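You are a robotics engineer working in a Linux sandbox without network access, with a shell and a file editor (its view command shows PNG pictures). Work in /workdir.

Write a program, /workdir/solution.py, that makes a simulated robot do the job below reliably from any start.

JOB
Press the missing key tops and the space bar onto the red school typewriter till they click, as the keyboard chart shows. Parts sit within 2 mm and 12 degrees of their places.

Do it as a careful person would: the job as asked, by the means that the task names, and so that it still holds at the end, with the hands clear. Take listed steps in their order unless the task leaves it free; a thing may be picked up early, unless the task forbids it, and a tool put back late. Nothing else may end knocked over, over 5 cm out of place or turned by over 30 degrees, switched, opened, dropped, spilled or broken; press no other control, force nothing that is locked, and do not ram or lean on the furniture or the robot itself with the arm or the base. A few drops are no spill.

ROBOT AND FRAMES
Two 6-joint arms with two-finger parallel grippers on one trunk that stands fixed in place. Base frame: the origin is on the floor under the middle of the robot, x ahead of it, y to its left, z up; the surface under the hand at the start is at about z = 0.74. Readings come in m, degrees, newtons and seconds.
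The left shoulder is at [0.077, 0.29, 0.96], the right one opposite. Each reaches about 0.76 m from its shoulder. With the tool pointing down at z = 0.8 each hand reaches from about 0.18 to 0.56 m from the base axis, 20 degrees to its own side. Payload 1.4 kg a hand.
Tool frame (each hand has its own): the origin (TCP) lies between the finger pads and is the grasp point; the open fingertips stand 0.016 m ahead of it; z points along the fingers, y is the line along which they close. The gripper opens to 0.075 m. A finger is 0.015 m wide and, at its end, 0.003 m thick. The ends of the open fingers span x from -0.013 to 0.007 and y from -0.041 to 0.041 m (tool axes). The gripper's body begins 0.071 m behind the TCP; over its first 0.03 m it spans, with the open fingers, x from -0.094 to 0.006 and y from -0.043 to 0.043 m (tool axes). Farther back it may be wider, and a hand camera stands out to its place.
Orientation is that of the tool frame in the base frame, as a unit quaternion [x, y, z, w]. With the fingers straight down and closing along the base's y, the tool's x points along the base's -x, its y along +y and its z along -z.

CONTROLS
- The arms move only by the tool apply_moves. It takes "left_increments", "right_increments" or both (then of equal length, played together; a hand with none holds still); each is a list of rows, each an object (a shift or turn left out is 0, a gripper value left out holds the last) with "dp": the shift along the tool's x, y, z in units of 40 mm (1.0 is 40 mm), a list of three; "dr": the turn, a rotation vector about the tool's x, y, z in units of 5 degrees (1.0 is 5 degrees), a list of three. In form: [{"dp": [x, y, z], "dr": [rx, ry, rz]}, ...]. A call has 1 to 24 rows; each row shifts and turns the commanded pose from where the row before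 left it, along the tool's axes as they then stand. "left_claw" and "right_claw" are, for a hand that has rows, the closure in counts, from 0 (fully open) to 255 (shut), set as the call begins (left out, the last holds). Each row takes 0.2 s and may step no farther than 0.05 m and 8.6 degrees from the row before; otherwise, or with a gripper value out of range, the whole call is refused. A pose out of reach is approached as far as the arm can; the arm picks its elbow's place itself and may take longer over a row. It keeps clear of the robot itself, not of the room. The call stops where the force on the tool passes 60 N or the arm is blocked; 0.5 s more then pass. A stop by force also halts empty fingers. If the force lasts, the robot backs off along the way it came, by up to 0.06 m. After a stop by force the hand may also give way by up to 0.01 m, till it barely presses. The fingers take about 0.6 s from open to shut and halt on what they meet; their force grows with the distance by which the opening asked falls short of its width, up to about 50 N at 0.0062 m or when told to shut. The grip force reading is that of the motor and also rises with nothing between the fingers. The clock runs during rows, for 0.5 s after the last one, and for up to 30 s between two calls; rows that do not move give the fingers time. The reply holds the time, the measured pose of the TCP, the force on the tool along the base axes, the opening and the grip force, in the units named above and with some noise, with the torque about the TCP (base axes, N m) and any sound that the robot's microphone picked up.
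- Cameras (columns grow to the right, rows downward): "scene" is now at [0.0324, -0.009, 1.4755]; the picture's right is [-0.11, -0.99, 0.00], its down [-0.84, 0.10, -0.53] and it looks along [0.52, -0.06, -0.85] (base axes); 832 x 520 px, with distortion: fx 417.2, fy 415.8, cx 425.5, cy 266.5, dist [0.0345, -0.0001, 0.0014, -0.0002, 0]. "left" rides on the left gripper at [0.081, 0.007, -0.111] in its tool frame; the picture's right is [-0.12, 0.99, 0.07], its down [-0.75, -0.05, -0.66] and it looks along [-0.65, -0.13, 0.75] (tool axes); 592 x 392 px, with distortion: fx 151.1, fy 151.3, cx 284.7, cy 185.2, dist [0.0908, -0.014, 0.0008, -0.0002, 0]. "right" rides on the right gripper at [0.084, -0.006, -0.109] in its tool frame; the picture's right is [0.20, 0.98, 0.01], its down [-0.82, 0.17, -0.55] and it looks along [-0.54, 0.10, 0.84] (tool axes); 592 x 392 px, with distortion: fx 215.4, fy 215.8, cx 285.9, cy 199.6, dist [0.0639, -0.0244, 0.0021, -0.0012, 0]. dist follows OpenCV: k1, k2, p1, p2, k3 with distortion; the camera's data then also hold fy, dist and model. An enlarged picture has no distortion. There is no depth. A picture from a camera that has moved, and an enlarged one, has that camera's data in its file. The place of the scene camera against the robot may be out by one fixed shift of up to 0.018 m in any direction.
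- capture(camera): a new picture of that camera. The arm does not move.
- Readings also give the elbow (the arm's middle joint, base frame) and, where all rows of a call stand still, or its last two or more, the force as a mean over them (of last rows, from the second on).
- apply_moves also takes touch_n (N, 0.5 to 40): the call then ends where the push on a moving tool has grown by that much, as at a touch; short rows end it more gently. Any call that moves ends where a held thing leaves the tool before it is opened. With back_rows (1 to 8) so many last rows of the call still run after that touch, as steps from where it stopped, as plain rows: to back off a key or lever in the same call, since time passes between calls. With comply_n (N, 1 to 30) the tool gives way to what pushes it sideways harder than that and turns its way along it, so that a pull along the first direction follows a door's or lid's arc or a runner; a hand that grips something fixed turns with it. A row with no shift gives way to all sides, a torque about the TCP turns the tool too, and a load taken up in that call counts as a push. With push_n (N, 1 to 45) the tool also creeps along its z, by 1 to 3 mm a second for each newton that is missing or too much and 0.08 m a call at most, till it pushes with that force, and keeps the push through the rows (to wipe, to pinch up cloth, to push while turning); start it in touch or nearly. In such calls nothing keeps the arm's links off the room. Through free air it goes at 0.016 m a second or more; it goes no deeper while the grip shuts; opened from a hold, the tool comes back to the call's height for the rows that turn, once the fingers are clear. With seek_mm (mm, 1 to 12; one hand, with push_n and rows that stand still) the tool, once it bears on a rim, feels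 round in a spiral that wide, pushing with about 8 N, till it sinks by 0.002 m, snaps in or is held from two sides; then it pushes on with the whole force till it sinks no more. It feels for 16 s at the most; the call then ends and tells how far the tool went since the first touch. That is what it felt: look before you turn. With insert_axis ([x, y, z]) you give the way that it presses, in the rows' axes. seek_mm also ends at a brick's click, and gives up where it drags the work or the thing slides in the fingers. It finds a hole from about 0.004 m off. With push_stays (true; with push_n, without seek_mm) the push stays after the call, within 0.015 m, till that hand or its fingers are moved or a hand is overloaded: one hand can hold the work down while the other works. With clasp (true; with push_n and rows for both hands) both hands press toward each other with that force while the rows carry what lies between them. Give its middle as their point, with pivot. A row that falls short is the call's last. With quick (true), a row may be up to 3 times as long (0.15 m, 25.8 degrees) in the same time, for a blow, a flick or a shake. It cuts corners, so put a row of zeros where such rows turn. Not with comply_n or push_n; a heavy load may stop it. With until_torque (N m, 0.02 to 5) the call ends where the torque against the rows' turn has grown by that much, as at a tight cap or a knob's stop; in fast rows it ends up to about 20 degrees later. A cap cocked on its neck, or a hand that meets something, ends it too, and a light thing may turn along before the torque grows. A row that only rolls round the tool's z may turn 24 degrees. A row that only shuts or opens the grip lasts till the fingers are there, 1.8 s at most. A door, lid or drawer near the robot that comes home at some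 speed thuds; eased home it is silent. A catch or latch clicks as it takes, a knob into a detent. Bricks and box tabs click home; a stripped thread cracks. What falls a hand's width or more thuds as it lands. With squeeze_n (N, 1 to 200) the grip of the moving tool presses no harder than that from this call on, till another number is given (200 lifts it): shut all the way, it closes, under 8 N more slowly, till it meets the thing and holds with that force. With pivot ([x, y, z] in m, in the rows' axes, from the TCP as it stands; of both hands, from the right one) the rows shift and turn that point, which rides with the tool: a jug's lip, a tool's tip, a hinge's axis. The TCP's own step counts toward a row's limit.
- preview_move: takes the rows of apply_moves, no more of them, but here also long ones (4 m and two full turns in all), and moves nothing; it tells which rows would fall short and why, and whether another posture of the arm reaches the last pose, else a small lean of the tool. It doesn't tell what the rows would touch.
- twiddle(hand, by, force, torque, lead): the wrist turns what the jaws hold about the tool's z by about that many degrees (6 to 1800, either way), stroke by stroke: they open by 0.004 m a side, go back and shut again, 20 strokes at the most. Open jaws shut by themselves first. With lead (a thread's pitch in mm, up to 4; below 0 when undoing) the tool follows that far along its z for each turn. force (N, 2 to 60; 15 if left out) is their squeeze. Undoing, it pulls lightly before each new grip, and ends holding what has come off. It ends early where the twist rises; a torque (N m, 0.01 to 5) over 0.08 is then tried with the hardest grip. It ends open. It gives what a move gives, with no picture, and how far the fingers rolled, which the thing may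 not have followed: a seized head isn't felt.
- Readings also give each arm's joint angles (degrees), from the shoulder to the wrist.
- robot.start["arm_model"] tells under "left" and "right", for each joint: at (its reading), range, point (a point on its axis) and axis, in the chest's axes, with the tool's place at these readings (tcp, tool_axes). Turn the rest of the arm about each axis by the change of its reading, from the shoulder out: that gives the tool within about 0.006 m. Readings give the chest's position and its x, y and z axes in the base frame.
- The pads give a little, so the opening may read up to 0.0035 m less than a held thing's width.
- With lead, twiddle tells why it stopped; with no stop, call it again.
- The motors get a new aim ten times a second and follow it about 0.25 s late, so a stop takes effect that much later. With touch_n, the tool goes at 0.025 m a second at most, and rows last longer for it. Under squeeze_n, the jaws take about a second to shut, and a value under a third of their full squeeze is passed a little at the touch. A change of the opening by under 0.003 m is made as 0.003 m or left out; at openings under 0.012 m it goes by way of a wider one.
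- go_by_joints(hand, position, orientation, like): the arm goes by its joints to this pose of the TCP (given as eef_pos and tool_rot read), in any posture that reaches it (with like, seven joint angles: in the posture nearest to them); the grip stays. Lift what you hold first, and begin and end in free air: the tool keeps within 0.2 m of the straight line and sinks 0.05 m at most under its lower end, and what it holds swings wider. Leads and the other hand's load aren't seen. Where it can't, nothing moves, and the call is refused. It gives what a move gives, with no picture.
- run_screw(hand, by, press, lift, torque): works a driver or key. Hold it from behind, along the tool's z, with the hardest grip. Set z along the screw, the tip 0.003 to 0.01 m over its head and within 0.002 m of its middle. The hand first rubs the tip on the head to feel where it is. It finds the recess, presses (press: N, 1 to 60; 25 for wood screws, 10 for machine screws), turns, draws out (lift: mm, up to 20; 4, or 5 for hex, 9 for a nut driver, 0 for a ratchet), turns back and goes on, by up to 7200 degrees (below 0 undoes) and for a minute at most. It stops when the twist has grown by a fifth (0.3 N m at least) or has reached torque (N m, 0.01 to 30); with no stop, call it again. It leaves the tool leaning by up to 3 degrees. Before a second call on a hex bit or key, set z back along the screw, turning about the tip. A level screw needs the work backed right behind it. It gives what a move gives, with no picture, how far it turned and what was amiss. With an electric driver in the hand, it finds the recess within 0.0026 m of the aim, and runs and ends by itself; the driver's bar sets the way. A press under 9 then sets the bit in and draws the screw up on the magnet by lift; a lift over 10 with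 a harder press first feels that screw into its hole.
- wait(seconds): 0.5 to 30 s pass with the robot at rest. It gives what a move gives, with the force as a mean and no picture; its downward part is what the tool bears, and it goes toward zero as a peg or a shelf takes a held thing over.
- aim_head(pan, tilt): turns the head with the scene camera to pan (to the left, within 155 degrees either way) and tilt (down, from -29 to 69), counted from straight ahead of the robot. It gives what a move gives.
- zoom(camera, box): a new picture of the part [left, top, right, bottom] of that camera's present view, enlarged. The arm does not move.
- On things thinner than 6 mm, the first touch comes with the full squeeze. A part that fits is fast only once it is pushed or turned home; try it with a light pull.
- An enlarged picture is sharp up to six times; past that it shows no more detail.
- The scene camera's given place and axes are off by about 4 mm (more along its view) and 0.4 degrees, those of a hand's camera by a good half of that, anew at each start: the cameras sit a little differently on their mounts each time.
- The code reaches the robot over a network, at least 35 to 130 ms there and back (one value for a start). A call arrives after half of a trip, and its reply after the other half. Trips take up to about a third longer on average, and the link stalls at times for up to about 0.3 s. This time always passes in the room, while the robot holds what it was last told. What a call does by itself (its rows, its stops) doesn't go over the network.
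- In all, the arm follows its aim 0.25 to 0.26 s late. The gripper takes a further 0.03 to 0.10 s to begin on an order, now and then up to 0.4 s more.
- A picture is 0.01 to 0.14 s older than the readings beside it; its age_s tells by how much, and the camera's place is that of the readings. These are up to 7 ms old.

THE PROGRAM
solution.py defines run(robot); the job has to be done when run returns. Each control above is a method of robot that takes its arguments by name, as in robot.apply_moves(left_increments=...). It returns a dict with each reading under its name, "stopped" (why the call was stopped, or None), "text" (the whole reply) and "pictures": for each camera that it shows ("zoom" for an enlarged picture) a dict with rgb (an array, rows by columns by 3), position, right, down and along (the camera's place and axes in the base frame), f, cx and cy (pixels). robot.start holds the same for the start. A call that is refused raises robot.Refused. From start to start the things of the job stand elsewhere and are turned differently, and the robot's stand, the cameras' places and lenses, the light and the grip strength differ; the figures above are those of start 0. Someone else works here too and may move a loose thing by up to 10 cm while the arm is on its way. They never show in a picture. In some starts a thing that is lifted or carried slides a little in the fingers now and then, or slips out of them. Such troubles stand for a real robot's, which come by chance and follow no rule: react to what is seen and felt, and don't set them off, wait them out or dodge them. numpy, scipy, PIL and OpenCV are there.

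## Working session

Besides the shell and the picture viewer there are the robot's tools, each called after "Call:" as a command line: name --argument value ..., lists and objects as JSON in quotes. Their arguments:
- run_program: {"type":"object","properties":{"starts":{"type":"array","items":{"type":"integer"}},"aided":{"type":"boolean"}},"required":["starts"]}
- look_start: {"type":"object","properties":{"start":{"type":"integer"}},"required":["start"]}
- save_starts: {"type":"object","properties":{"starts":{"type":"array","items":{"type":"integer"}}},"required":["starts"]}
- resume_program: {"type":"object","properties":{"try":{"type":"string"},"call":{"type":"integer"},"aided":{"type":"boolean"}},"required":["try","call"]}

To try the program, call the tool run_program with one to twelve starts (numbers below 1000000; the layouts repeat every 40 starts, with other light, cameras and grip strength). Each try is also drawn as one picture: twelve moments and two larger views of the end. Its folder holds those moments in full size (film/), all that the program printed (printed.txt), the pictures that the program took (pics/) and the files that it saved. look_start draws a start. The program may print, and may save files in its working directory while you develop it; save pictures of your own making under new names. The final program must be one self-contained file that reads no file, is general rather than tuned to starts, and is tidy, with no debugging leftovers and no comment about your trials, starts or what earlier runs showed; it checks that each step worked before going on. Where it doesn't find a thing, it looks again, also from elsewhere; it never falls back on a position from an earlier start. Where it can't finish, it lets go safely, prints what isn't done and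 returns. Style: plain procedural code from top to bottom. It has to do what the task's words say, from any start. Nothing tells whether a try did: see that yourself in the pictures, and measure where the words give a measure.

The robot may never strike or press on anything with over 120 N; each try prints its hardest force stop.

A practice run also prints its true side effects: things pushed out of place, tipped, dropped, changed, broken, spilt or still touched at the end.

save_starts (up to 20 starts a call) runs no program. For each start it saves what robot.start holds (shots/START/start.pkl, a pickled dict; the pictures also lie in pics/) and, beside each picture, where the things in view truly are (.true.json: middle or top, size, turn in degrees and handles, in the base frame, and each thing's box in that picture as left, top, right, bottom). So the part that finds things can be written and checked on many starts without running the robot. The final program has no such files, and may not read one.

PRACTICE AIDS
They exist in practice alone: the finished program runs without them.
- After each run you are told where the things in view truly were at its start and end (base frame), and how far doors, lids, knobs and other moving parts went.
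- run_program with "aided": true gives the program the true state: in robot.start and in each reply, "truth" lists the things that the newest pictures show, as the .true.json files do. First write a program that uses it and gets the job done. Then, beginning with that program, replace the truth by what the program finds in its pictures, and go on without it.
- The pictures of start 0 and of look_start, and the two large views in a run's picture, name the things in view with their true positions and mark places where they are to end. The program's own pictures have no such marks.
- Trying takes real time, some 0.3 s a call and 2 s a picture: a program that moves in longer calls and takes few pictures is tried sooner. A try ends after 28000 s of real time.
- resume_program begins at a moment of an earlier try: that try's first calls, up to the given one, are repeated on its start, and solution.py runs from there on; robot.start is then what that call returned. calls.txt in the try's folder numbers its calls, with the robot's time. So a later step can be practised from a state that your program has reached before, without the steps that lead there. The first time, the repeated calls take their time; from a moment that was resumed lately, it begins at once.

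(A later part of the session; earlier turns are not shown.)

```bash
cd /workdir/dev; cat p4.py p5.py
```

```text
# ---------------------------------------------------------------- choosing hands and grips

def grip_pose(quarter, lean, depth=5.3, ahead=None):
    """The tool in the frame of a part that it holds by the top, across its width or, at quarter +-90, its depth."""
    ahead = np.interp(lean, (0, 25), (-5, -2)) if ahead is None else ahead
    return turn(z=90 + quarter) @ shift(ahead, 0, -depth) @ attitude(0, lean) @ shift(*-np.array(FINGERTIP))


def sideways(grip):
    return abs(grip[1, 1]) > 0.5


def blindness(part, quarter):
    """The cost of a hand that points along the keyboard from its end, and so hides most of it from the camera."""
    return max(part.seat[0, 3] * np.sin(np.radians(quarter)) - 40, 0) / 4


def grips_for(part, from_stem=False, to_seat=False):
    """(cost, grip). From the front the hand has to lean, for its fingers to clear the row of keys behind.

    From the side a finger has to go between the rows. That is better only for A, which is fitted between two keys.
    """
    hemmed = part.name == "A" and to_seat
    cost = 8 if hemmed or part.name == "space bar" else 18 + 14 * from_stem
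    grips = [(cost + abs(lean - 10) / 3 + blindness(part, quarter), grip_pose(quarter, lean))
             for quarter in (90, -90) for lean in range(0, 36, 5)]
    if part.name == "space bar":
        return grips + [(cost + 18, shift(-32 * grip[1, 1]) @ grip) for cost, grip in grips]
    depth = 4.2 if hemmed else 4.5 if part.name == "SHIFT" else 5.3
    return grips + [(20 * hemmed + abs(lean - 28) * 0.8, grip_pose(0, lean, depth)) for lean in range(24, 41, 4)]


def presses_for(part):
    """(cost, pose of the shut fingers). The wrist is soft: at a lean far from 13, a press shoves the typewriter."""
    stances = [(quarter, lean, 0.6) for quarter in (60, -60, 90, -90) for lean in range(5, 41, 4)]
    stances += [(0, lean, -1.1) for lean in range(24 if part.name in GLYPHS else 8, 41, 4)]
    return [((lean - 13) ** 2 / 12 + 12 * (quarter != 0) + abs(quarter) / 30 + blindness(part, quarter),
             grip_pose(quarter, lean, 0, ahead)) for quarter, lean, ahead in stances]


def ease(job, hand, thing, place, grips, height=30):
    """How much room the arm has to work at a place, and so high above it, with a grip or an array of them."""
    poses = rigid(frame_of(job, thing, hand) @ place) @ grips
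    gap = clearance(job, hand, poses)
    margins = [reach_margin(hand, poses), reach_margin(hand, shift(z=height) @ poses), 8 + 3 * gap]
    if thing is not job.keyboard:
        margins.append(10 + gap)
    return np.minimum(np.min(margins, axis=0), 35)


def distrust(part, hand, grips):
    """The cost of being like the grips that have failed on a part."""
    unlike = [norm((grips - grip)[:, :3, :3], axis=(1, 2)) for user, grip in part.failed if user == hand]
    return np.maximum(20 - 40 * np.array(unlike), 0).sum(axis=0)


def best_hold(job, part, options, source, targets):
    """The hand and the grip, of (cost, grip) options, that best reach source and a target, each (thing, place)."""
    costs, grips = (np.array(column) for column in zip(*options))
    holds = []
    for hand, target in product(HANDS, targets):
        room = np.minimum(ease(job, hand, *source, grips), ease(job, hand, *target, grips))
        merit = room + 2 * np.minimum(room, 14) - costs + 3 * (hand == job.working) - distrust(part, hand, grips)
        best = (merit - 1000 * (room < 3)).argmax()
        holds.append(SimpleNamespace(room=room[best], merit=merit[best], hand=hand, grip=grips[best], target=target))
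    return max(holds, key=lambda hold: (hold.room >= 3, hold.merit))


def plan_press(job, part):
    return best_hold(job, part, presses_for(part), (job.keyboard, part.seat), [(job.keyboard, part.seat)])


def seats_of(job, part):
    return [(job.keyboard, part.seat @ turn(z=yaw)) for yaw in ((0, 180) if part.name == "space bar" else (0,))]


def at_seat(job, part):
    return part.on is job.keyboard and norm(part.place[:3, 3] - part.seat[:3, 3]) < 1


def parts_near(job, place, span):
    """The parts on the keyboard that sit on a stem, or within a span of it in its row."""
    return [part for part in parts_on(job, job.keyboard) if norm((part.place - place)[:2, 3] * (1, 3)) < span]


def direct_carry(job, part, source):
    return best_hold(job, part, grips_for(part, source[0] is job.keyboard, True), source, seats_of(job, part))


def lone_stems(job, parts):
    """The seats of these parts that are bare, with room for the fingers on both sides."""
    return [(job.keyboard, part.seat) for part in parts
            if part.name in list("ZXCVBNSDFGHJK") and not parts_near(job, part.seat, 25)]


def bare_pegs(job, racks):
    return [(rack, shift(*peg)) for rack in racks for peg in PEGS
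            if all(norm(part.place[:2, 3] - peg[:2]) > 25 for part in parts_on(job, rack))]


def carry_via(job, part, source, stops):
    """The best carry to a stop, (thing, place), from which the part can later go on to its seat."""
    plans = [SimpleNamespace(room=-np.inf, merit=-np.inf)]
    for stop in stops:
        first = best_hold(job, part, grips_for(part, source[0] is job.keyboard), source, [stop])
        second = direct_carry(job, part, stop)
        first.room, first.merit = min(first.room, second.room), min(first.merit, second.merit) - 8
        plans.append(first)
    return max(plans, key=lambda plan: plan.merit)


def plan_carry(job, part):
    """Straight to the part's seat if one hand can do that, else to a later key's stem, for the other hand to go on."""
    source = part.on, part.place
    plans = [direct_carry(job, part, source)]
    if part.name in GLYPHS and plans[0].room < (3 if part.on is job.keyboard else 12):
        plans.append(carry_via(job, part, source, lone_stems(job, job.parts[part.rank + 1:])))
    return max(plans, key=lambda plan: plan.merit)
# ---------------------------------------------------------------- picking and pressing

def above(job, hand, thing, place, grip, height):
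    return rigid(frame_of(job, thing, hand) @ place) @ shift(z=height) @ grip


def deviation(job, hand, thing, place, grip):
    """The pose, relative to a place, of a part held with this grip."""
    return inv(rigid(frame_of(job, thing, hand) @ place)) @ tool_pose(job, hand) @ inv(grip)


def lift(job, hand, thing, height, stride=7, **options):
    move(job, hand, shift(*height * unit(frame_of(job, thing, hand)[:3, 2])) @ tool_pose(job, hand), stride, **options)


def approach(job, hand, thing, place, grip, height, width=None):
    """Travel to a height above a place on a thing, and look at it from there."""
    if hand not in thing.seen:
        overlook(job, hand, thing)
    for _ in range(4):
        travel(job, hand, above(job, hand, thing, place, grip, height), width)
        view = look(job, hand, thing, place[:3, 3])
        view and note(job, " approach", height, *job.info)  #D
        if view is None:
            overlook(job, hand, thing)
        elif norm(deviation(job, hand, thing, place, grip)[:2, 3]) < 25:
            return view
    raise Setback("lost from sight")


def descend(job, hand, thing, place, grip, heights):
    """Come down on a place by stages, correcting the way where the thing's marks show, till something bears."""
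    for height in heights:
        look(job, hand, thing, zoom=0.75)
        move(job, hand, above(job, hand, thing, place, grip, height), 5)
        force = np.array(job.now[hand + "_force"])
        if job.now["stopped"] or force[2] > 10 or force @ tool_pose(job, hand)[:3, 2] < -15:
            note(job, " blocked at", height, job.now[hand + "_force"])  #D
            return


def look_closely(job, hand, thing, place):
    view = look(job, hand, thing, place[:3, 3], NEAR)
    if view is None:
        raise Setback("lost from sight")
    return view


def align(job, hand, thing, place, grip, height, tolerance, width=None):
    """Correct by looking till a part held with this grip would be straight above a place.

    Each correction comes in from the same side, so that the joints' friction and play stay the same.
    """
    for repeat in range(10):
        goal = above(job, hand, thing, place, grip, height)
        aside = unit(np.cross([0, 0, 1], goal[:3, 3] - shoulder_of(hand)))
        detour = shift(*2.5 * aside + [0, 0, 5]) @ goal
        follow(job, hand, line(tool_pose(job, hand), detour, 10) + [detour] + line(detour, goal, 3), width)
        view = look_closely(job, hand, thing, place)
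        off = shift(z=-height) @ deviation(job, hand, thing, place, grip)
        note(job, " align", height, off[:3, 3], turn_of(off), *job.info, "m1 a%d" % repeat)  #D
        if (abs(np.append(off[:3, 3], turn_of(off))) < np.array(tolerance) * (1 + repeat / 8)).all():
            return view
        if off[2, 3] > 2 and job.now[hand + "_force"][2] > 9:
            note(job, " blocked", job.now[hand + "_force"])  #D
            break
    raise Setback("the hand could not be brought to its place")


def width_in(job, part, grip):
    return job.size * abs(grip[:2, 1]) @ part.size[:2]


def rise_of(pose, eye, offset):
    """How far a letter stands above a pose, from the offset by which it shows there."""
    eye = apply(inv(pose), eye)
    return eye[2] * (1 - norm(eye[:2]) / norm((eye - offset)[:2]))


def inspect(job, hand, part, view):
    """How far a key stands above its place. Glare may hide its letter, so look from three sides before giving it up."""
    for aside in (0, 30, -60):
        if aside:
            move(job, hand, shift(z=12) @ tool_pose(job, hand) @ shift(y=aside))
            view = look(job, hand, part.on, part.place[:3, 3], NEAR, zoom=0.75)
        pose = frame_of(job, part.on, hand) @ part.place
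        view = view or snap(job, hand, pose[:3, 3], 3)
        score, offset = match_glyph(view, pose, part.name, 4)
        note(job, " inspect #%d" % job.shots, score, offset, rise_of(pose, view.eye, offset))  #D
        if score > 0.7:
            face = rectify(view.rgb, view.matrix @ pose @ shift(*offset) @ shift(z=-3), 10, 12, 0.5)
            part.tint = np.median(chroma(face), axis=(0, 1))
            return rise_of(pose, view.eye, offset)
    part.on, part.place = None, pose
    raise Setback("it is no longer in its place")


def pick(job, hand, part, grip):
    """Take a part, well centred so as not to jog the others. Returns the tool's pose in the part's frame."""
    thing, place, width = part.on, part.place, width_in(job, part, grip)
    between_rows = thing is job.keyboard and part.name in GLYPHS and sideways(grip)
    spare = 4 if between_rows else 7 if thing is job.keyboard else 11
    view = approach(job, hand, thing, place, grip, 35, width + spare)
    if part.name in GLYPHS:
        inspect(job, hand, part, view)
    if between_rows:
        align(job, hand, thing, place, shift(y=-1) @ grip, 16, (1, 0.7, 3, 3, 3, 3))
        align(job, hand, thing, place, shift(y=-1.3) @ grip, 0.5, (0.8, 1.1, 1, 2, 2, 2))
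    else:
        align(job, hand, thing, place, grip, 9, (spare / 4.4, spare / 4.4, 3, 3, 3, 3))
        align(job, hand, thing, place, grip, 0, (*0.8 - 0.45 * abs(grip[:2, 1]), 0.6, 2, 2, 2))
    play(job, hand, [{}] * 2, 0, squeeze_n=6)
    if opening(job, hand) > width + 0.7:
        play(job, hand, [{}] * 5, 0)
    if abs(opening(job, hand) - width) > 1.2 or look(job, hand, thing, place[:3, 3], NEAR) is None:
        note(job, " opening", opening(job, hand))  #D
        play(job, hand, [{}] * 4, width + spare)
        raise Setback("the fingers did not close on it")
    part.on, part.clicked, part.askew = hand, False, False
    held = inv(tool_pose(job, hand)) @ rigid(frame_of(job, thing, hand) @ place)
    note(job, " gripped", opening(job, hand), width, job.now[hand + "_grip_force"], held[:3, 3], turn_of(held @ grip), *job.info)  #D
    squared = turn(y=turn_of(held @ grip)[1]) @ inv(grip)
    squared[:3, 3] = held[:3, 3] * [1, 0, 1]
    lift(job, hand, thing, 35, 5, width=0, squeeze_n=12 if part.name in GLYPHS else 20)
    return inv(squared)


def check_hold(job, hand, part, grip):
    """The grip, corrected by how far the part has slid up or down in the fingers, and how clearly its letter shows."""
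    if part.name not in GLYPHS:
        return grip, 1
    pose = tool_pose(job, hand) @ inv(grip) @ scaled(job.size)
    view = snap(job, hand, pose[:3, 3], 8)
    pickle.dump(dict(n=job.shots, held=pose, name=part.name), job.dump)  #D
    score, offset = match_glyph(view, pose, part.name, 9)
    note(job, " held #%d" % job.shots, opening(job, hand), job.now[hand + "_grip_force"], score, offset)  #D
    if score > 0.56 and abs(offset @ grip[:3, 1]) < 1.5:
        grip = shift(z=-rise_of(pose, view.eye, offset)) @ grip
    return grip, score


def listen(job, part):
    """A snap tells that a part went home. After a pop, it and its neighbours have to be pressed again."""
    heard = " ".join(job.sounds)
    job.sounds.clear()
    if "pop" in heard:
        for other in parts_near(job, part.place, 70):
            other.clicked = other.pressed = False
    elif "snap" in heard and at_seat(job, part):
        part.clicked = True


def release(job, hand, part, thing, place):
    """Let a part go. Fingers that are hemmed in by other keys may take it along, so shut them above it to see."""
    part.on, part.place = thing, place
    play(job, hand, [{}] * 4, opening(job, hand) + 4.5)
    note(job, " released", job.now[hand + "_force"], opening(job, hand))  #D
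    lift(job, hand, thing, 22, 4)
    note(job, " lifted", opening(job, hand))  #D
    play(job, hand, [{}] * 4, 0)
    if opening(job, hand) > 9:
        part.on = hand
        raise Setback("it stayed in the fingers")
    opening(job, hand) > 1 and note(job, " shut to", opening(job, hand))  #D


def set_down(job, hand, part, grip, thing, place):
    """Lower a held part till its stem is in the socket, and let it go there.

    The camera cannot tell how the part has shifted along the line of sight, so the hand feels that way for the stem.
    """
    tolerance = (0.7, 0.7, 1.2, 2, 2, 2) if part.name in GLYPHS else (0.7, 0.7, 1.2, 2, 0.7, 0.5)
    aim, deep = (2.2, 3.2) if part.name in GLYPHS else (0.6, 2.3)
    job.sounds.clear()
    approach(job, hand, thing, place, grip, 45)
    grip, _ = check_hold(job, hand, part, grip)
    align(job, hand, thing, place, grip, 16, (2.5, 2.5, 3, 3, 3, 3))
    sight, clearest = unit((grip @ job.mounts[hand])[:3, 3]), 0
    for slide in (0, 0, 1.5, -1.5, 3, -3):
        align(job, hand, thing, place, shift(*slide * sight) @ grip, 8.5, tolerance)
        grip, clarity = check_hold(job, hand, part, grip)
        clearest = max(clearest, clarity)
        if clarity < 0.5 and clearest > 0.66:
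            part.askew = True
            raise Setback("it has turned in the fingers")
        trial = shift(*slide * sight) @ grip
        for _ in range(2):
            move(job, hand, above(job, hand, thing, place, trial, aim), 2)
            look_closely(job, hand, thing, place)
            off = deviation(job, hand, thing, place, trial)
            note(job, " lower", slide, off[:3, 3], turn_of(off), job.now[hand + "_force"], *job.info)  #D
            if off[2, 3] < deep:
                release(job, hand, part, thing, place)
                listen(job, part)
                return
        lift(job, hand, thing, 9)
    raise Setback("its socket did not find the stem")


def push(job, hand, thing, force):
    down = -unit(frame_of(job, thing, hand)[:3, 2]) @ tool_pose(job, hand)[:3, :3]
    play(job, hand, [{}] * 8, push_n=force, insert_axis=down.tolist())


def touch_middle(job, hand, part, tips):
    """Set the fingertips on a part's middle, for a press beside it would jam the part. Returns how high they stop."""
    drift = np.zeros(2)
    for repeat in range(4):
        align(job, hand, job.keyboard, part.seat, shift(*-drift) @ tips, 6, (1.1, 1.1, 3, 4, 4, 4))
        push(job, hand, job.keyboard, 8)
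        seen = look(job, hand, job.keyboard, part.seat[:3, 3], NEAR)
        off = deviation(job, hand, job.keyboard, part.seat, tips)[:3, 3] * bool(seen)
        note(job, " touched", off, job.now[hand + "_force"], *job.info)  #D
        listen(job, part)
        if part.clicked or norm(off[:2]) < (1.5 if off[2] < 2.5 else 0.9) + repeat / 3:
            return off[2]
        drift += np.clip(0.6 * off[:2], -1, 1)
        lift(job, hand, job.keyboard, 14)
    raise Setback("the fingertips could not be set on its middle")


def press_home(job, hand, part, tips):
    """Press a part that sits on its stem with the shut fingertips, harder and harder, till it clicks."""
    keyboard, lettered = job.keyboard, part.name in GLYPHS
    view = approach(job, hand, keyboard, part.seat, tips, 22, width=0)
    if lettered:
        rise = inspect(job, hand, part, view)
        part.clicked = rise < (0.8 if part.clicked else 0.4)
    if not part.clicked:
        height = touch_middle(job, hand, part, tips)
        height = np.clip(height, 0, rise) if lettered else height
        for force in (20, 30, 40, 45):
            if part.clicked or abs(height) > 3.5:
                break
            push(job, hand, keyboard, force)
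            listen(job, part)
            note(job, " pushed", deviation(job, hand, keyboard, part.seat, tips)[:3, 3], job.now[hand + "_force"], force)  #D
        lift(job, hand, keyboard, 12 + force, 10)
        listen(job, part)
        if abs(height) > 3.5:
            part.on = keyboard if height > 0 else None
            part.place = part.seat @ shift(z=height) if height > 0 else tool_pose(job, hand)
            raise Setback("it does not sit on its stem")
        move(job, hand, above(job, hand, keyboard, part.seat, tips, 22))
        if lettered:
            rise = inspect(job, hand, part, look_closely(job, hand, keyboard, part.seat))
            part.clicked = rise < (0.8 if part.clicked else 0.4)
    note(job, " SEATED", part.name.split()[-1], part.clicked)  #D
    part.pressed = part.clicked
    if not part.pressed:
        raise Setback("it did not click")
```

```bash
cd /workdir/dev; cat p0.py p2.py
```

```text
"""Fit the missing key tops and the space bar to the school typewriter.

The hand cameras locate the keyboard and the racks by their lettering, and every approach is
corrected from those pictures. Lengths are in millimetres, angles in degrees, poses are 4 x 4.
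A thing's own frame has x to the right, y to its back and z up. A part's frame lies in its top face.
"""
from contextlib import suppress
from functools import lru_cache
from itertools import product
from types import SimpleNamespace

import cv2
import numpy as np
from numpy.linalg import inv, norm
from scipy.ndimage import minimum_filter
from scipy.optimize import linear_sum_assignment
from scipy.spatial.transform import Rotation
import pickle, time  #D
np.set_printoptions(suppress=True, linewidth=200, precision=2)  #D

LIMIT = 99  #D
HANDS = {"left": 1, "right": -1}

# Outlines of the lettering, in tenths of a millimetre from the middle of a key.
@GLYPHS
GLYPHS["fingertips"] = "-12,0 12,0 21,13 35,100 -35,100 -21,13"
GLYPHS["socket"] = "-11,-30 11,-30 11,30 -11,30"
GLYPHS["knob"] = "-150,-150 150,-150 150,150 -150,150|-47,-20 -20,-47 20,-47 47,-20 47,20 20,47 -20,47 -47,20"
GLYPH_FIELDS = {"SHIFT": (7.0, 2.8), "fingertips": (8.0, 5.0)}

# Rows of the keyboard: legends, x of the first key, pitch, y, z.
FITTED_ROWS = [
    (list("234567890"), -77.7, 18.49, -48.75, 66.4),
    (list("QWERTYUIOP") + ["half"], -87.1, 18.39, -67.8, 57.45),
    ([";", "cent"], 83.1, 17.95, -86.35, 48.5),
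    ([",", "/"], 55.5, 36.75, -105.25, 39.5),
]
PLAIN_ROWS = [
    (["-"], 88.7, 0.0, -48.75, 66.4),
    (["BACK", "TAB"], -98.5, 210.0, -48.75, 66.4),
    (["REL"], 117.0, 0.0, -77.0, 48.5),
    (["LOCK"], -99.5, 0.0, -86.35, 48.5),
    (["."], 73.9, 0.0, -105.25, 39.5),
]
MISSING_ROWS = [
    (["space bar"], 8.0, 0.0, -124.6, 37.0),
    (["SHIFT"], 111.05, 0.0, -106.2, 39.5),
    (list("MNBVCXZ"), 36.95, -18.49, -105.05, 39.5),
    (["SHIFT"], -94.1, 0.0, -106.2, 39.5),
    (list("LKJHGFDSA"), 65.0, -18.13, -86.35, 48.5),
]
COLOURS = {"2QAZ0P;/- half cent": (205, 140, 138), "3WSX9OL.": (195, 170, 62), "4EDC8IK,": (105, 155, 98),
           "5RFV6TGB7YHNUJM": (110, 150, 185)}
IVORY, RED = (205, 200, 180), (150, 65, 60)
KEY_SIZE = (14.3, 13.0, 10.0)
PART_SIZES = {"SHIFT": (16.7, 13.0, 10.0), "space bar": (124.6, 15.0, 11.0)}
CUBE = np.array(list(product((-1, 1), repeat=3)))

# Boxes round the typewriter: left, right, front, back, top.
TYPEWRITER_BOXES = [
    (-125, 140, -150, -75, 50),
    (-130, 145, -75, -35, 70),
    (-130, 145, -35, 55, 110),
    (-165, 175, 55, 148, 150),
    (-182, -140, 15, 130, 150),
]
# Its housing more closely, for the fingers: middle of the top and size of each box.
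HOUSING = [((8, -139, 27), (256, 14, 27)), ((8, 53, 85), (262, 176, 85))] + [
    ((x, y, top), (14, 50, top)) for x in (-114, 130) for y, top in ((-110, 40), (-60, 62))]
# For sliding it: its outline and how its weight bears on the table.
FOOTPRINT = np.array([(x, y, 0) for x in np.linspace(-128, 142, 14) for y in np.linspace(-144, 140, 14)
                      if x in (-128, 142) or y in (-144, 140)])
CARRIAGE_CORNERS = np.array(list(product((-170, 0, 175), (55, 145), (0,))) + [(-128, -144, 0), (142, -144, 0)])
WEIGHT_CENTRE, FEET_RADIUS = (5.0, 10.0), 133.0
ROLLER, ROLLER_END = (8.0, 87.5, 104.0), 161.5
# Where to take it (the front rim, either knob of its roller), with which opening and with which leans of the hand.
# At the left knob the hand has to pass under the return lever.
HANDLES = [((8.0, -139.5, 23.0), 25, (20, 30, 10, 40, -20, -30, -10, -40)),
           ((161.0, 87.5, 102.0), 48, (40, 50, 30, 60, 20)), ((-145.0, 87.5, 102.0), 48, (-65, -70))]

# The racks: pegs, label, and the board's half width, front, top, bottom and back without and with the bar.
PEGS = [(47.63 * column, 41.69 * row, 0.0) for row in (1, 0, -1) for column in (-1, 0, 1)]
BAR_PEGS, PEG_TOP = (0.0, 83.5, 1.0), -5.5
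LABEL = list(zip("KEYTOPS", (-20.67, -13.92, -7.54, 0.84, 7.52, 14.58, 21.0)))
LABEL_Y, LABEL_Z, LABEL_SIZE = -69.5, -15.35, 0.885
BOARD_SIDE, BOARD_FRONT, BOARD_TOP, BOARD_BOTTOM = 78.95, -76.95, -15.7, -23.7
BOARD_BACKS = (70.9, 100.3)
# Where a loose key can be laid between the pegs.
CELLS = np.array(list(product((-23.8, 23.8), (-20.8, 20.8), [BOARD_TOP + 7.5])))

# The room of the chart, seen from midway between the racks: left, right, front, back.
CHART_ROOM = (130, 900, 220, 900)

# The corner of the fingertips that faces the camera, in the tool frame.
FINGERTIP = (6.5, 0.0, 16.0)
# Points on the outer sides of the fingers, opened for a loose key.
FINGER_POINTS = np.array([(x, side * y, z)
                          for z, back, y in ((15, -8, 11), (8, -12, 12), (0, -16, 13), (-8, -20, 14), (-16, -25, 15))
                          for x in np.linspace(back, 6, 4) for side in (-1, 1)])
# Points on the gripper's body, wrist and camera that have to stay off the typewriter.
HAND_POINTS = np.array(list(product((6, -45, -90), (-65, -30, 0, 30, 65), (-68,)))
                       + list(product((-10, -80), (-35, 35), (-130, -190)))
                       + list(product((65, 100), (-20, 20), (-95, -125))), float)

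# How far from their expected places marks are sought, pass by pass.
NEAR, FAR, WIDE = (8, 2.5), (25, 8, 2.5), (70, 25, 8, 2.5)


class Setback(Exception):
    """A step did not work out."""


class Shortfall(Setback):
    """A hand did not get where it was sent."""


# ---------------------------------------------------------------- geometry

def shift(x=0.0, y=0.0, z=0.0):
    pose = np.eye(4)
    pose[:3, 3] = x, y, z
    return pose


def turn(x=0.0, y=0.0, z=0.0):
    pose = np.eye(4)
    pose[:3, :3] = cv2.Rodrigues(np.radians([x, y, z]))[0]
    return pose


def scaled(factor):
    return np.diag([factor, factor, factor, 1.0])


def rigid(pose):
    return pose @ scaled(1 / norm(pose[:3, 0]))


def turn_of(pose):
    return Rotation.from_matrix(pose[:3, :3]).as_rotvec(degrees=True)


def yaw_of(pose):
    return np.degrees(np.arctan2(-pose[0, 1], pose[1, 1]))


def bearing_of(vectors):
    return np.degrees(np.arctan2(vectors[..., 1], vectors[..., 0]))


def attitude(heading, lean):
    """The tool with its fingers down, leaning so that they point toward the heading. Also takes arrays."""
    angles = np.stack(np.broadcast_arrays(heading, 180 - np.asarray(lean)), axis=-1)
    poses = np.tile(np.eye(4), (angles.size // 2, 1, 1))
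    poses[:, :3, :3] = Rotation.from_euler("ZY", angles.reshape(-1, 2), degrees=True).as_matrix()
    return poses.reshape(*angles.shape[:-1], 4, 4)


def apply(matrix, points):
    return np.asarray(points, float) @ matrix[:3, :3].T + matrix[:3, 3]


def project(matrix, points):
    rays = apply(matrix, points)
    return rays[..., :2] / np.maximum(rays[..., 2:], 1e-3)


def unit(vectors):
    return vectors / norm(vectors, axis=-1, keepdims=True)


def dot(first, second):
    return (first * second).sum(axis=-1)


def carried(poses, points):
    """Where points of the hand are, for any array of tool poses."""
    return points @ np.swapaxes(poses[..., :3, :3], -1, -2) + poses[..., None, :3, 3]


# ---------------------------------------------------------------- moving the arms

def tool_pose(job, hand):
    pose = shift(*1000 * np.array(job.now[hand + "_eef_pos"]))
    pose[:3, :3] = Rotation.from_quat(job.now[hand + "_tool_rot"]).as_matrix()
    return pose


def opening(job, hand):
    return 1000 * job.now[hand + "_width"]


def shoulder_of(hand):
    return np.array([60.0, 300.0 * HANDS[hand], 960.0])


def off_body(poses):
    """How far the hand stays from the robot's crossbar, column and shoulders."""
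    x, y, z = np.moveaxis(carried(poses, np.vstack([HAND_POINTS, (6, -25, 16), (6, 25, 16)])), -1, 0)
    return np.min([np.max([x - 164, abs(y) - 437, z - 860], axis=0), np.maximum(x + 15, abs(y) - 75),
                   np.hypot(x - 52, abs(y) - 300) - 55], axis=(0, -1))


def reach_margin(hand, poses):
    """Roughly how many millimetres tool poses lie inside what the arm can do."""
    across, fingers = poses[..., :3, 0], poses[..., :3, 2]
    wrist = poses[..., :3, 3] - 166 * fingers - 45 * across - shoulder_of(hand)
    outward = unit(wrist * [1, 1, 0])
    normal = np.cross([0, 0, 1], outward)
    link = unit(fingers - normal * dot(fingers, normal)[..., None])
    radius, height = dot(wrist - 74 * link, outward) - 20, (wrist - 74 * link)[..., 2]
    upper, lower, span = 264.0, 252.3, np.hypot(radius, height)
    bend = np.arccos(np.clip((span ** 2 - upper ** 2 - lower ** 2) / (2 * upper * lower), -1, 1))
    shoulder = np.arctan2(radius, height) - np.arctan2(lower * np.sin(bend), upper + lower * np.cos(bend))
    pitch = np.degrees(np.arctan2(dot(link, outward), link[..., 2]) % (2 * np.pi) - shoulder - bend) - 13.8
    level = np.cross(normal, link)
    roll = np.degrees(np.arctan2(dot(np.cross(level, across), fingers), dot(level, across)))
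    return np.min([upper + lower - span, span - 170, 2 * (88 - abs(pitch)), 2 * (118 - abs(roll)),
                   2 * off_body(poses)], axis=0)


def clearance(job, hand, poses, points=HAND_POINTS):
    """How far points of the hand stay from the typewriter."""
    if job.keyboard is None:
        return np.full(poses.shape[:-2], np.inf)
    x, y, z = np.moveaxis(carried(inv(frame_of(job, job.keyboard, hand)) @ poses, points), -1, 0)
    return np.min([np.max([left - x, x - right, front - y, y - back, z - top], axis=0).min(axis=-1)
                   for left, right, front, back, top in TYPEWRITER_BOXES], axis=0)


def play(job, hand, rows, width=None, **options):
    if width is not None:
        options[hand + "_claw"] = int(np.clip(round(255 * (1 - width / 75)), 0, 255))
    for first in range(0, len(rows), 24):
        job.now = job.robot.apply_moves(**{hand + "_increments": rows[first:first + 24]}, **options)
        job.sounds.append(str(job.now.get("heard") or ""))
        extra = {k: v for k, v in job.now.items() if not k.startswith(("left_", "right_", "chest", "head", "stopped in", "stops so")) and k not in ("text", "pictures", "truth", "clock") and v is not None and "joints allow" not in k}  #D
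        extra and note(job, "  !", str(extra).replace("the commanded pose is now the measured one", "").replace("the force on the tool changed by as much as was asked; the commanded pose now lies on the row's line, as far along as the tool got", "touch").replace("approached as far as the arm can", "")[:300])  #D
        for part in job.parts:
            if part.on == hand and (opening(job, hand) < 7 or "left the tool" in job.now["text"]):
                part.on, part.place = None, tool_pose(job, hand)
                raise Setback("it slipped from the fingers")
        if job.now["stopped"] or "out of reach" in job.now["text"]:
            break


def follow(job, hand, poses, width=None, **options):
    rows = []
    for before, after in zip([tool_pose(job, hand)] + poses, poses):
        step = inv(before) @ after
        rows.append({"dp": (step[:3, 3] / 40).tolist(), "dr": (turn_of(step) / 5).tolist()})
    play(job, hand, rows, width, **options)


def line(start, goal, stride):
    way, twist = goal[:3, 3] - start[:3, 3], turn_of(inv(start) @ goal)
    count = int(max(norm(way) / stride, norm(twist) / 8)) + 1
    return [shift(*way * i / count) @ start @ turn(*twist * i / count) for i in range(1, count + 1)]


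def move(job, hand, goal, stride=10, width=None, **options):
    follow(job, hand, line(tool_pose(job, hand), goal, stride), width, **options)


def plan_way(job, hand, start, goal, margin):
    """Poses along the straight way, raised, drawn in and leaned where the typewriter or the arm's reach need it."""
    ends = np.array([[*pose[:3, 3], yaw_of(pose), np.degrees(np.arctan2(-pose[2, 0], -pose[2, 2]))]
                     for pose in (start, goal)])
    way = ends[1] - ends[0]
    shares = np.pad(np.linspace(0, 1, int(max(norm(way[:3]) / 30, norm(way[3:]) / 6)) + 2), 7, mode="edge")
    straight = ends[0] + np.outer(shares, way)
    rise, pull, lean = np.mgrid[0:200:20, 0:140:20, -10:25:5]
    inward = unit((shoulder_of(hand) - straight[:, :3]) * [1, 1, 0])
    span = 65 if job.parts[0].on == hand else 12
    tips = np.array([(span * np.cos(angle) * side, 0, 22 + span * np.sin(angle) * side)
                     for side, angle in product((-1, -0.5, 0, 0.5, 1), -np.radians(ends[:, 4]))])
    lowest = min(start[2, 3], goal[2, 3], 810)
    layers, totals = [], [np.where((rise == 0) & (pull == 0) & (lean == 0), 0, np.inf)]
    for (*place, heading, leaning), back, share in zip(straight, inward, shares):
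        poses = attitude(heading, leaning + lean)
        poses[..., :3, 3] = place + pull[..., None] * back + rise[..., None] * [0, 0, 1]
        from_ends = np.minimum(*(norm(poses[..., :2, 3] - end[:2], axis=-1) + abs(heading - end[3]) for end in ends))
        room = clearance(job, hand, poses, np.vstack([HAND_POINTS, tips]))
        lacks = [3 * (margin - reach_margin(hand, poses)), np.minimum(20 + from_ends / 3, 40) - room,
                 lowest + np.minimum(from_ends / 3, 15) - poses[..., 2, 3]]
        cost = (np.maximum(lacks, 0) ** 2).sum(axis=0) + (rise + pull + 4 * abs(lean)) / 4
        layers.append(poses)
        totals.append(cost + minimum_filter(totals[-1], 3))
    slants = [turn_of(inv(attitude(*end[3:])) @ pose) for end, pose in zip(ends, (start, goal))]
    way, chosen = [goal], totals[0]
    for poses, total, share in zip(layers[::-1], totals[::-1], shares[::-1]):
        best = np.unravel_index((total + minimum_filter(chosen, 3)).argmin(), total.shape)
        chosen = np.full(total.shape, np.inf)
        chosen[best] = 0
        way.append(poses[best] @ turn(*(1 - share) * slants[0] + share * slants[1]))
    return [start] + way[::-1]


def travel(job, hand, goal, width=None, stride=45):
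    """Go through the air, turning the hand by way of straight ahead. Where the arm falls short, keep farther in."""
    for margin in (12, 20, 28, 36):
        way = plan_way(job, hand, tool_pose(job, hand), goal, margin)
        follow(job, hand, [pose for before, after in zip(way, way[1:]) if not np.allclose(before, after)
                           for pose in line(before, after, stride)], width)
        if job.now["stopped"]:
            break
        if norm(tool_pose(job, hand)[:3, 3] - goal[:3, 3]) < 40:
            return
        if "robot's body" in job.now["text"]:
            pose = tool_pose(job, hand)
            move(job, hand, shift(*30 * unit((pose[:3, 3] - shoulder_of(hand))[:2]), 20) @ pose)
    raise Shortfall("the hand did not get there")


def bench_of(job):
    """A level frame midway between the racks, with x toward the right one."""
    right, left = sorted((rack.level[:3, 3] - rack.slid for rack in job.racks), key=lambda middle: middle[1])
    return shift(*(left + right) / 2) @ turn(z=bearing_of(right - left))


def park(job, hand):
    """A wall may stand beside the bench, so the hand goes outward only once it is known how the bench runs."""
    bearing = yaw_of(bench_of(job)) + 90 + 28 * HANDS[hand] if len(job.racks) == 2 else 0
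    goal = shift(*shoulder_of(hand)) @ turn(z=bearing) @ shift(245, 0, 30) @ attitude(0, 12)
    if norm(goal[:3, 3] - tool_pose(job, hand)[:3, 3]) > 40:
        travel(job, hand, goal)


def make_room(job, hand):
    job.working = hand
    for other in HANDS:
        if other != hand:
            park(job, other)
```

```bash
cd /workdir/dev; cat p7.py; cat tp.py; ls /workdir/tries 2>/dev/null | tail -30; ls /workdir
```

```text
# ---------------------------------------------------------------- getting back a key that fell

def fixtures(job, thing):
    """What stands on a thing, as boxes in its frame: (colour, middle, half size)."""
    tops = [(part.name, part.place[:3, 3], part.size) for part in parts_on(job, thing)]
    if thing is job.keyboard:
        tops += [(name, place[:3, 3], KEY_SIZE if colour_of(name) != IVORY else PART_SIZES["SHIFT"])
                 for name, place in places_in(FITTED_ROWS + PLAIN_ROWS)]
        others = [(part.seat[:3, 3] + (0, 0, PEG_TOP), (3, 6, 12)) for part in job.parts[1:]] + HOUSING
    else:
        tops.append(("label", (0, LABEL_Y, LABEL_Z), (70, 14, 1)))
        others = [(np.add(peg, (0, 0, PEG_TOP)), (8, 8, 12)) for peg in PEGS]
        length = thing.back - BOARD_FRONT
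        others.append(((0, BOARD_FRONT + length / 2, BOARD_TOP - 3), (2 * BOARD_SIDE, length, 5)))
    boxes = [(colour_of(name), top, size) for name, top, size in tops] + [(None, *box) for box in others]
    return [(colour, np.subtract(top, (0, 0, size[2] / 2)), np.divide(size, 2)) for colour, top, size in boxes]


def stray_colour(job, hand, part, view, depth):
    """A picture of where there is a key-sized patch of a key's colour that no other key accounts for."""
    likeness = np.exp(-(norm(chroma(cv2.GaussianBlur(view.rgb, (0, 0), 1)) - part.tint, axis=2)
                        / (0.02 + 0.3 * norm(part.tint))) ** 2)
    for thing in [job.keyboard] + job.racks:
        matrix = view.matrix @ frame_of(job, thing, hand)
        for colour, middle, half in fixtures(job, thing):
            if colour == colour_of(part.name) and apply(matrix, middle + CUBE * half)[:, 2].min() > 30:
                cv2.fillConvexPoly(likeness, cv2.convexHull(np.int32(project(matrix, middle + CUBE * (half + 1)))), 0)
    near, around = (cv2.GaussianBlur(likeness, (0, 0), spread * view.focal / depth) for spread in (3.5, 10))
    return np.maximum(near - around, 0)


def hover(job, hand, thing, point, stances, width=0):
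    """Go slowly to the first of some stances over a point that leaves the arm room, or else to the roomiest."""
    room = np.minimum(ease(job, hand, thing, shift(*point), stances, 0), 18)
    if room.max() < -5:
        raise Setback("it fell out of reach")
    travel(job, hand, above(job, hand, thing, shift(*point), stances[room.argmax()], 0), width, 18)


def seek(job, hand, part, aim, distance, extent):
    """Look for a key round the point aim, from three sides. Returns the nearest thing and the key's place in it."""
    things = sorted([job.keyboard] + job.racks, key=lambda thing: norm(apply(thing.level, thing.middle) - aim))
    thing, seen = things[0], []
    aim = apply(inv(frame_of(job, thing, hand)), aim)
    bearing = bearing_of(apply(thing.level, aim) - shoulder_of(hand)) - yaw_of(thing.level)
    for swing in (-35, 0, 35):
        hover(job, hand, thing, aim, attitude(bearing + swing, np.arange(0, 60, 5)) @ shift(0, 0, -distance))
        for other in things[:2]:
            look(job, hand, other, zoom=0.75)
        pose = frame_of(job, thing, hand)
        view = snap(job, hand, apply(pose, aim), 190 / (extent + 30))
        seen.append((view.matrix @ pose, stray_colour(job, hand, part, view, apply(view.matrix @ pose, aim)[2])))
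    floor = 0 if thing is job.keyboard else BOARD_BOTTOM
    for span, step in ((extent, 3), (4, 0.5)):
        offsets = np.arange(-span, span + step, step)
        heights = [z for z in aim[2] + offsets if floor + 2 < z < floor + 120]
        grid = np.meshgrid(aim[0] + offsets, aim[1] + offsets, heights)
        points = np.stack(grid, axis=-1).reshape(len(offsets), -1, 3)
        scores = np.cbrt(np.prod([cv2.remap(layer, np.float32(project(matrix, points)), None, cv2.INTER_LINEAR) + 0.01
                                  for matrix, layer in seen], axis=0))
        on_typewriter = depth_in((-130, 145, -146, 140), apply(inv(job.keyboard.level) @ thing.level, points)) > 0
        on_chart = depth_in(CHART_ROOM, apply(inv(bench_of(job)) @ thing.level, points)) > 0
        scores *= on_typewriter | (points[..., 2] < floor + 28) & ~on_chart
        aim = points.reshape(-1, 3)[scores.argmax()]
    note(job, " seek #%d" % job.shots, scores.max().item(), aim, apply(thing.level @ scaled(job.size), aim), *[(t["centre"], t["yaw"], t["tilt"]) for t in job.truth or [] if " %s key" % part.name.lower() in " " + t["name"]])  #D
    if scores.max() < 0.15:
        raise Setback("it fell and was not found")
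    if scores.max() > 0.36:
        part.place, part.searches = frame_of(job, thing, hand) @ shift(*aim), 0
    return thing, aim


def freedom(job, hand, part, thing, middle, grips):
    """How well each grip suits a loose key: by the arm's reach, what stands round the key, and what has failed."""
    fingers = carried(grips, FINGER_POINTS) + middle
    gaps = np.min([(abs(fingers - centre) - half).max(axis=2) for _, centre, half in fixtures(job, thing)], axis=(0, 2))
    room = ease(job, hand, thing, shift(*middle), grips)
    merit = room + 19 * np.minimum(room, 8) + 8 * np.minimum(gaps, 4) + 20 * np.minimum(gaps, 1)
    return merit - 3 * distrust(part, hand, grips)


def freest_pinch(job, hand, part, thing, middle):
    """The best way to pinch a key however it lies."""
    grips = np.array([grip_pose(quarter, lean, 3.5, -5) for quarter in range(0, 360, 15) for lean in range(5, 46, 10)])
    return grips[np.argmax(freedom(job, hand, part, thing, middle, grips) + 20 * grips[:, 2, 0])]


def pinch(job, hand, part, thing, middle, grip):
    part.failed.append((hand, grip))
    hover(job, hand, thing, middle, [shift(z=30) @ grip], 20)
    descend(job, hand, thing, shift(*middle), grip, (20, 12, 4, 0))
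    play(job, hand, [{}] * 6, 0, squeeze_n=6)
    snap(job, hand, tool_pose(job, hand)[:3, 3], 4); note(job, " pinched #%d" % job.shots, opening(job, hand), deviation(job, hand, thing, shift(*middle), grip)[:3, 3], job.now[hand + "_force"])  #D
    if not 8 < opening(job, hand) < 19:
        play(job, hand, [{}] * 4, 20)
        raise Setback("it fell and could not be picked up")
    part.on = hand
    part.failed.pop()
    lift(job, hand, thing, 30, 5, width=0, squeeze_n=12)


def handiest_cell(job, hand):
    """The rack, and the spot between its pegs, that is within easiest reach and has the fewest keys round it."""
    cells = list(product(job.racks, CELLS))
    costs = [abs(norm(apply(rack.level, cell) - shoulder_of(hand)) - 380)
             + 50 * sum(norm(part.place[:2, 3] - cell[:2]) < 40 for part in parts_on(job, rack))
             for rack, cell in cells]
    return cells[np.argmin(costs)]


def lay_down(job, hand, part, rack, middle, grip):
    approach(job, hand, rack, shift(*middle), grip, 35)
    descend(job, hand, rack, shift(*middle), grip, (15, 4, 0))
    part.on, part.place = None, frame_of(job, rack, hand) @ shift(*middle)
    play(job, hand, [{}] * 4, opening(job, hand) + 7)
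    lift(job, hand, rack, 30, 4)


def let_go(job, part):
    """Give up a part that a hand still holds, and leave it on a rack."""
    hand = part.on
    rack, middle = handiest_cell(job, hand)
    grip = freest_pinch(job, hand, part, rack, middle)
    hover(job, hand, rack, middle, [shift(z=45) @ grip])
    descend(job, hand, rack, shift(*middle), grip, range(28, -1, -4))
    part.on, part.place = None, None
    play(job, hand, [{}] * 4, opening(job, hand) + 7)
    lift(job, hand, rack, 30, 4)


def fit_lie(part, sights, middle):
    """How well, and in what pose, a key on a rack's board fits some sights of it, by its letter and its socket."""
    faces = [(part.name, shift(z=5)), ("socket", turn(y=180) @ shift(z=5))]
    rests = [turn(x=angle) for angle in (0, 90, 180, -90)] + [turn(y=angle) for angle in (90, -90)]
    lies = [shift(*middle[:2], BOARD_TOP + abs(rest[2, :3]) @ part.size / 2) @ turn(z=yaw) @ rest
            for rest in rests for yaw in range(0, 360, 10)]
    for radius in (9, 3, 3):
        results = []
        for lie in lies:
            merit, drift = 1e-6, np.zeros(3)
            for (view, pose), (glyph, face) in product(sights, faces):
                ray = unit(apply(inv(pose @ lie @ face), view.eye))
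                if ray[2] > 0.3:
                    score, offset = match_glyph(view, pose @ lie @ face, glyph, radius)
                    offset, ray = np.array([offset, ray]) @ (lie @ face)[:3, :3].T
                    weight = max(score - 0.6, 0) ** 3
                    merit, drift = merit + weight, drift + weight * (offset - ray * offset[2] / ray[2])
            results.append((merit, shift(*drift / merit) @ lie))
        merit, best = max(results, key=lambda result: result[0])
        lies = [best @ turn(*yaw * best[2, :3]) for yaw in range(-12, 13, 2)]
    return merit, best


def find_lie(job, hand, keys, rack, middle):
    """Which of some keys lies on a rack's board, and in what pose, as it shows from three sides."""
    bearing = bearing_of(apply(rack.level, middle) - shoulder_of(hand)) - yaw_of(rack.level)
    sights = []
    for swing in (-55, 0, 55):
        stances = attitude(bearing + swing * np.array([1, 1, 0.6, 0.3]), (22, 35, 35, 40)) @ shift(0, 0, -50)
        hover(job, hand, rack, middle, stances)
        look(job, hand, rack, middle)
        sights.append((snap(job, hand, apply(frame_of(job, rack, hand), middle), 6), frame_of(job, rack, hand)))
    merit, lie, key = max(((*fit_lie(key, sights, middle), key) for key in keys), key=lambda fit: fit[0])
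    note(job, " lie #%d" % job.shots, np.cbrt(merit) + 0.6, lie[:3, 3] - middle, lie[:3, 2], yaw_of(rack.level @ lie), *[(t["yaw"], t["tilt"]) for t in job.truth or [] if " %s key" % key.name.lower() in " " + t["name"]], key.name)  #D
    if merit < 0.15 ** 3:
        raise Setback("it fell, and how it lies could not be made out")
    return key, lie


def plan_tipping(job, hand, part, rack, lie, cell):
    """How to take a lying key and put it down in a cell, so that it lands aright or is next easiest to right."""
    edge = lie[:3, abs(lie[2, :3]).argmin()]
    takes, puts = (attitude(*np.meshgrid(headings, (-26, -18, 0, 20, 36, 44))).reshape(-1, 4, 4) @ shift(-2.5, 0, -14)
                   for headings in (bearing_of(edge) + np.arange(0, 360, 90), np.arange(0, 360, 15)))
    free = np.add.outer(freedom(job, hand, part, rack, lie[:3, 3], takes), freedom(job, hand, part, rack, cell, puts))
    lies = puts @ inv(takes)[:, None] @ lie
    tilt = np.degrees(np.arccos(lies[..., 2, 2].clip(-1, 1)))
    away = unit(cell - apply(inv(rack.level), shoulder_of(hand)))
    cost = np.where(tilt < 35, 1.5 * tilt + abs(bearing_of(lies[..., :3, 0])) / 2,
                    200 + abs(tilt - 90) + 40 * lies[..., :3, 2] @ (away + 0.7 * lie[:3, 2]))
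    take, put = np.unravel_index((cost - free / 2).argmin(), cost.shape)
    note(job, " tip", tilt[take, put], bearing_of(lies[take, put, :3, 0]), free[take, put], *[(round(yaw_of(g)), round(np.degrees(np.arcsin(-g[2, 0])))) for g in (takes[take], puts[put])])  #D
    return takes[take], puts[put]


def recover(job, part):
    """Bring a key that fell, or sits askew in the fingers, to a rack's board, and tip it there till it is upright.

    It may turn out to be another key of that colour. Then this one is still missing.
    """
    twins = [other for other in job.parts[1:] if other is not part and other.on is not job.keyboard
             and colour_of(other.name) == colour_of(part.name)]
    lost_at = part.place
    note(job, "FETCH", part.name, part.place[:3, 3])  #D
    hand = part.on or max(HANDS, key=lambda hand: 120 * (hand == part.hand) - norm(lost_at[:3, 3] - shoulder_of(hand)))
    make_room(job, hand)
    if part.on is None:
        part.searches += 1
        astray = apply(turn(z=100 * part.searches), (110 * (part.searches % 5 != 1), 0, 0))
        thing, middle = seek(job, hand, part, np.append(part.place[:2, 3], 760) + astray, 170, 130)
        thing, middle = seek(job, hand, part, apply(frame_of(job, thing, hand), middle), 75, 24)
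        pinch(job, hand, part, thing, middle, freest_pinch(job, hand, part, thing, middle))
    rack, cell = handiest_cell(job, hand)
    lay_down(job, hand, part, rack, cell, freest_pinch(job, hand, part, rack, cell))
    for leeway in [20] * 5 + [180] * 4:
        key, lie = find_lie(job, hand, [part] + twins, rack, cell)
        if lie[2, 2] > 0.9 and abs(yaw_of(lie)) <= leeway:
            part.place = lost_at
            key.on, key.place, key.failed = rack, lie @ shift(z=5), []
            return
        take, put = plan_tipping(job, hand, part, rack, lie, cell)
        pinch(job, hand, part, rack, lie[:3, 3], take)
        lay_down(job, hand, part, rack, cell, put)
    raise Setback("it fell and could not be set upright")


import sys,time
from reach import layout
from core import *
def mkjob(s):
    sc,W,R=layout(s) if s!=17 else (0.97,shift(.369,.444,.74)@turn(z=34)@shift(-.005),dict(left=shift(.039,.497,.76)@turn(z=-52),right=shift(.455,.08,.76)@turn(z=-37)))
    parts=[SimpleNamespace(name=name, size=PART_SIZES.get(name, KEY_SIZE), seat=shift(x + pitch * i, y, z),on=None, place=None, clicked=False,failed=[]) for names, x, pitch, y, z in MISSING_ROWS for i, name in enumerate(names)]
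    [setattr(p,"rank",i) for i,p in enumerate(parts)];job=SimpleNamespace(parts=parts,size=sc,keyboard=new_keyboard(),racks=[],working=None);W[:3,3]*=1000;job.keyboard.level=W
    for h,names in (('right','B X SHIFT C J F M A H'),('left','S N K L SHIFT G V D Z')):
        r=new_rack();r.level=R[h].copy();r.level[:3,3]*=1000;job.racks.append(r)
        for n,peg in zip(names.split(),PEGS):
            p=next(p for p in parts if p.name==n and p.on is None);p.on,p.place=r,shift(*peg)
    job.racks[0].back=BOARD_BACKS[1];parts[0].on,parts[0].place=job.racks[0],shift(*BAR_PEGS)
    return job
if __name__=='__main__':
  for s in map(int,sys.argv[1:]):
    job=mkjob(s);t=time.time();P=job.keyboard.level;out=[];a0=hardship(job,P)
    for done in range(10):
        st = plan_strokes(job)
        if not st: break
        h,g,_,gl=st[0];hd=g;I=intrusion(job,P@gl).max(0);P=P@gl[-1];job.keyboard.level=P
        out.append('| %s%d,%d q%d l%d n%d/%d>(%d,%d,%d) i%d'%(h[0],hd[0,3],hd[1,3],round(yaw_of(g)-90),round(np.degrees(np.arcsin(-g[2,0]))),len(gl),len(st),*P[:2,3],yaw_of(P)+90,I.max()))
    pl=plan_pull(job,7)
    if a0>5:print(s,round(a0),*out,'=>',round(hardship(job,P)),' '.join(p.name[:2] for p in job.parts for c in [direct_carry(job,p,(p.on,p.place))] if c.room<12),'pull',None if pl is None else round(norm(pl)),'%.0fs'%(time.time()-t))
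__pycache__
dev
mos.py
pics
runs
shots
show.py
solution.py
start0
tmp
```

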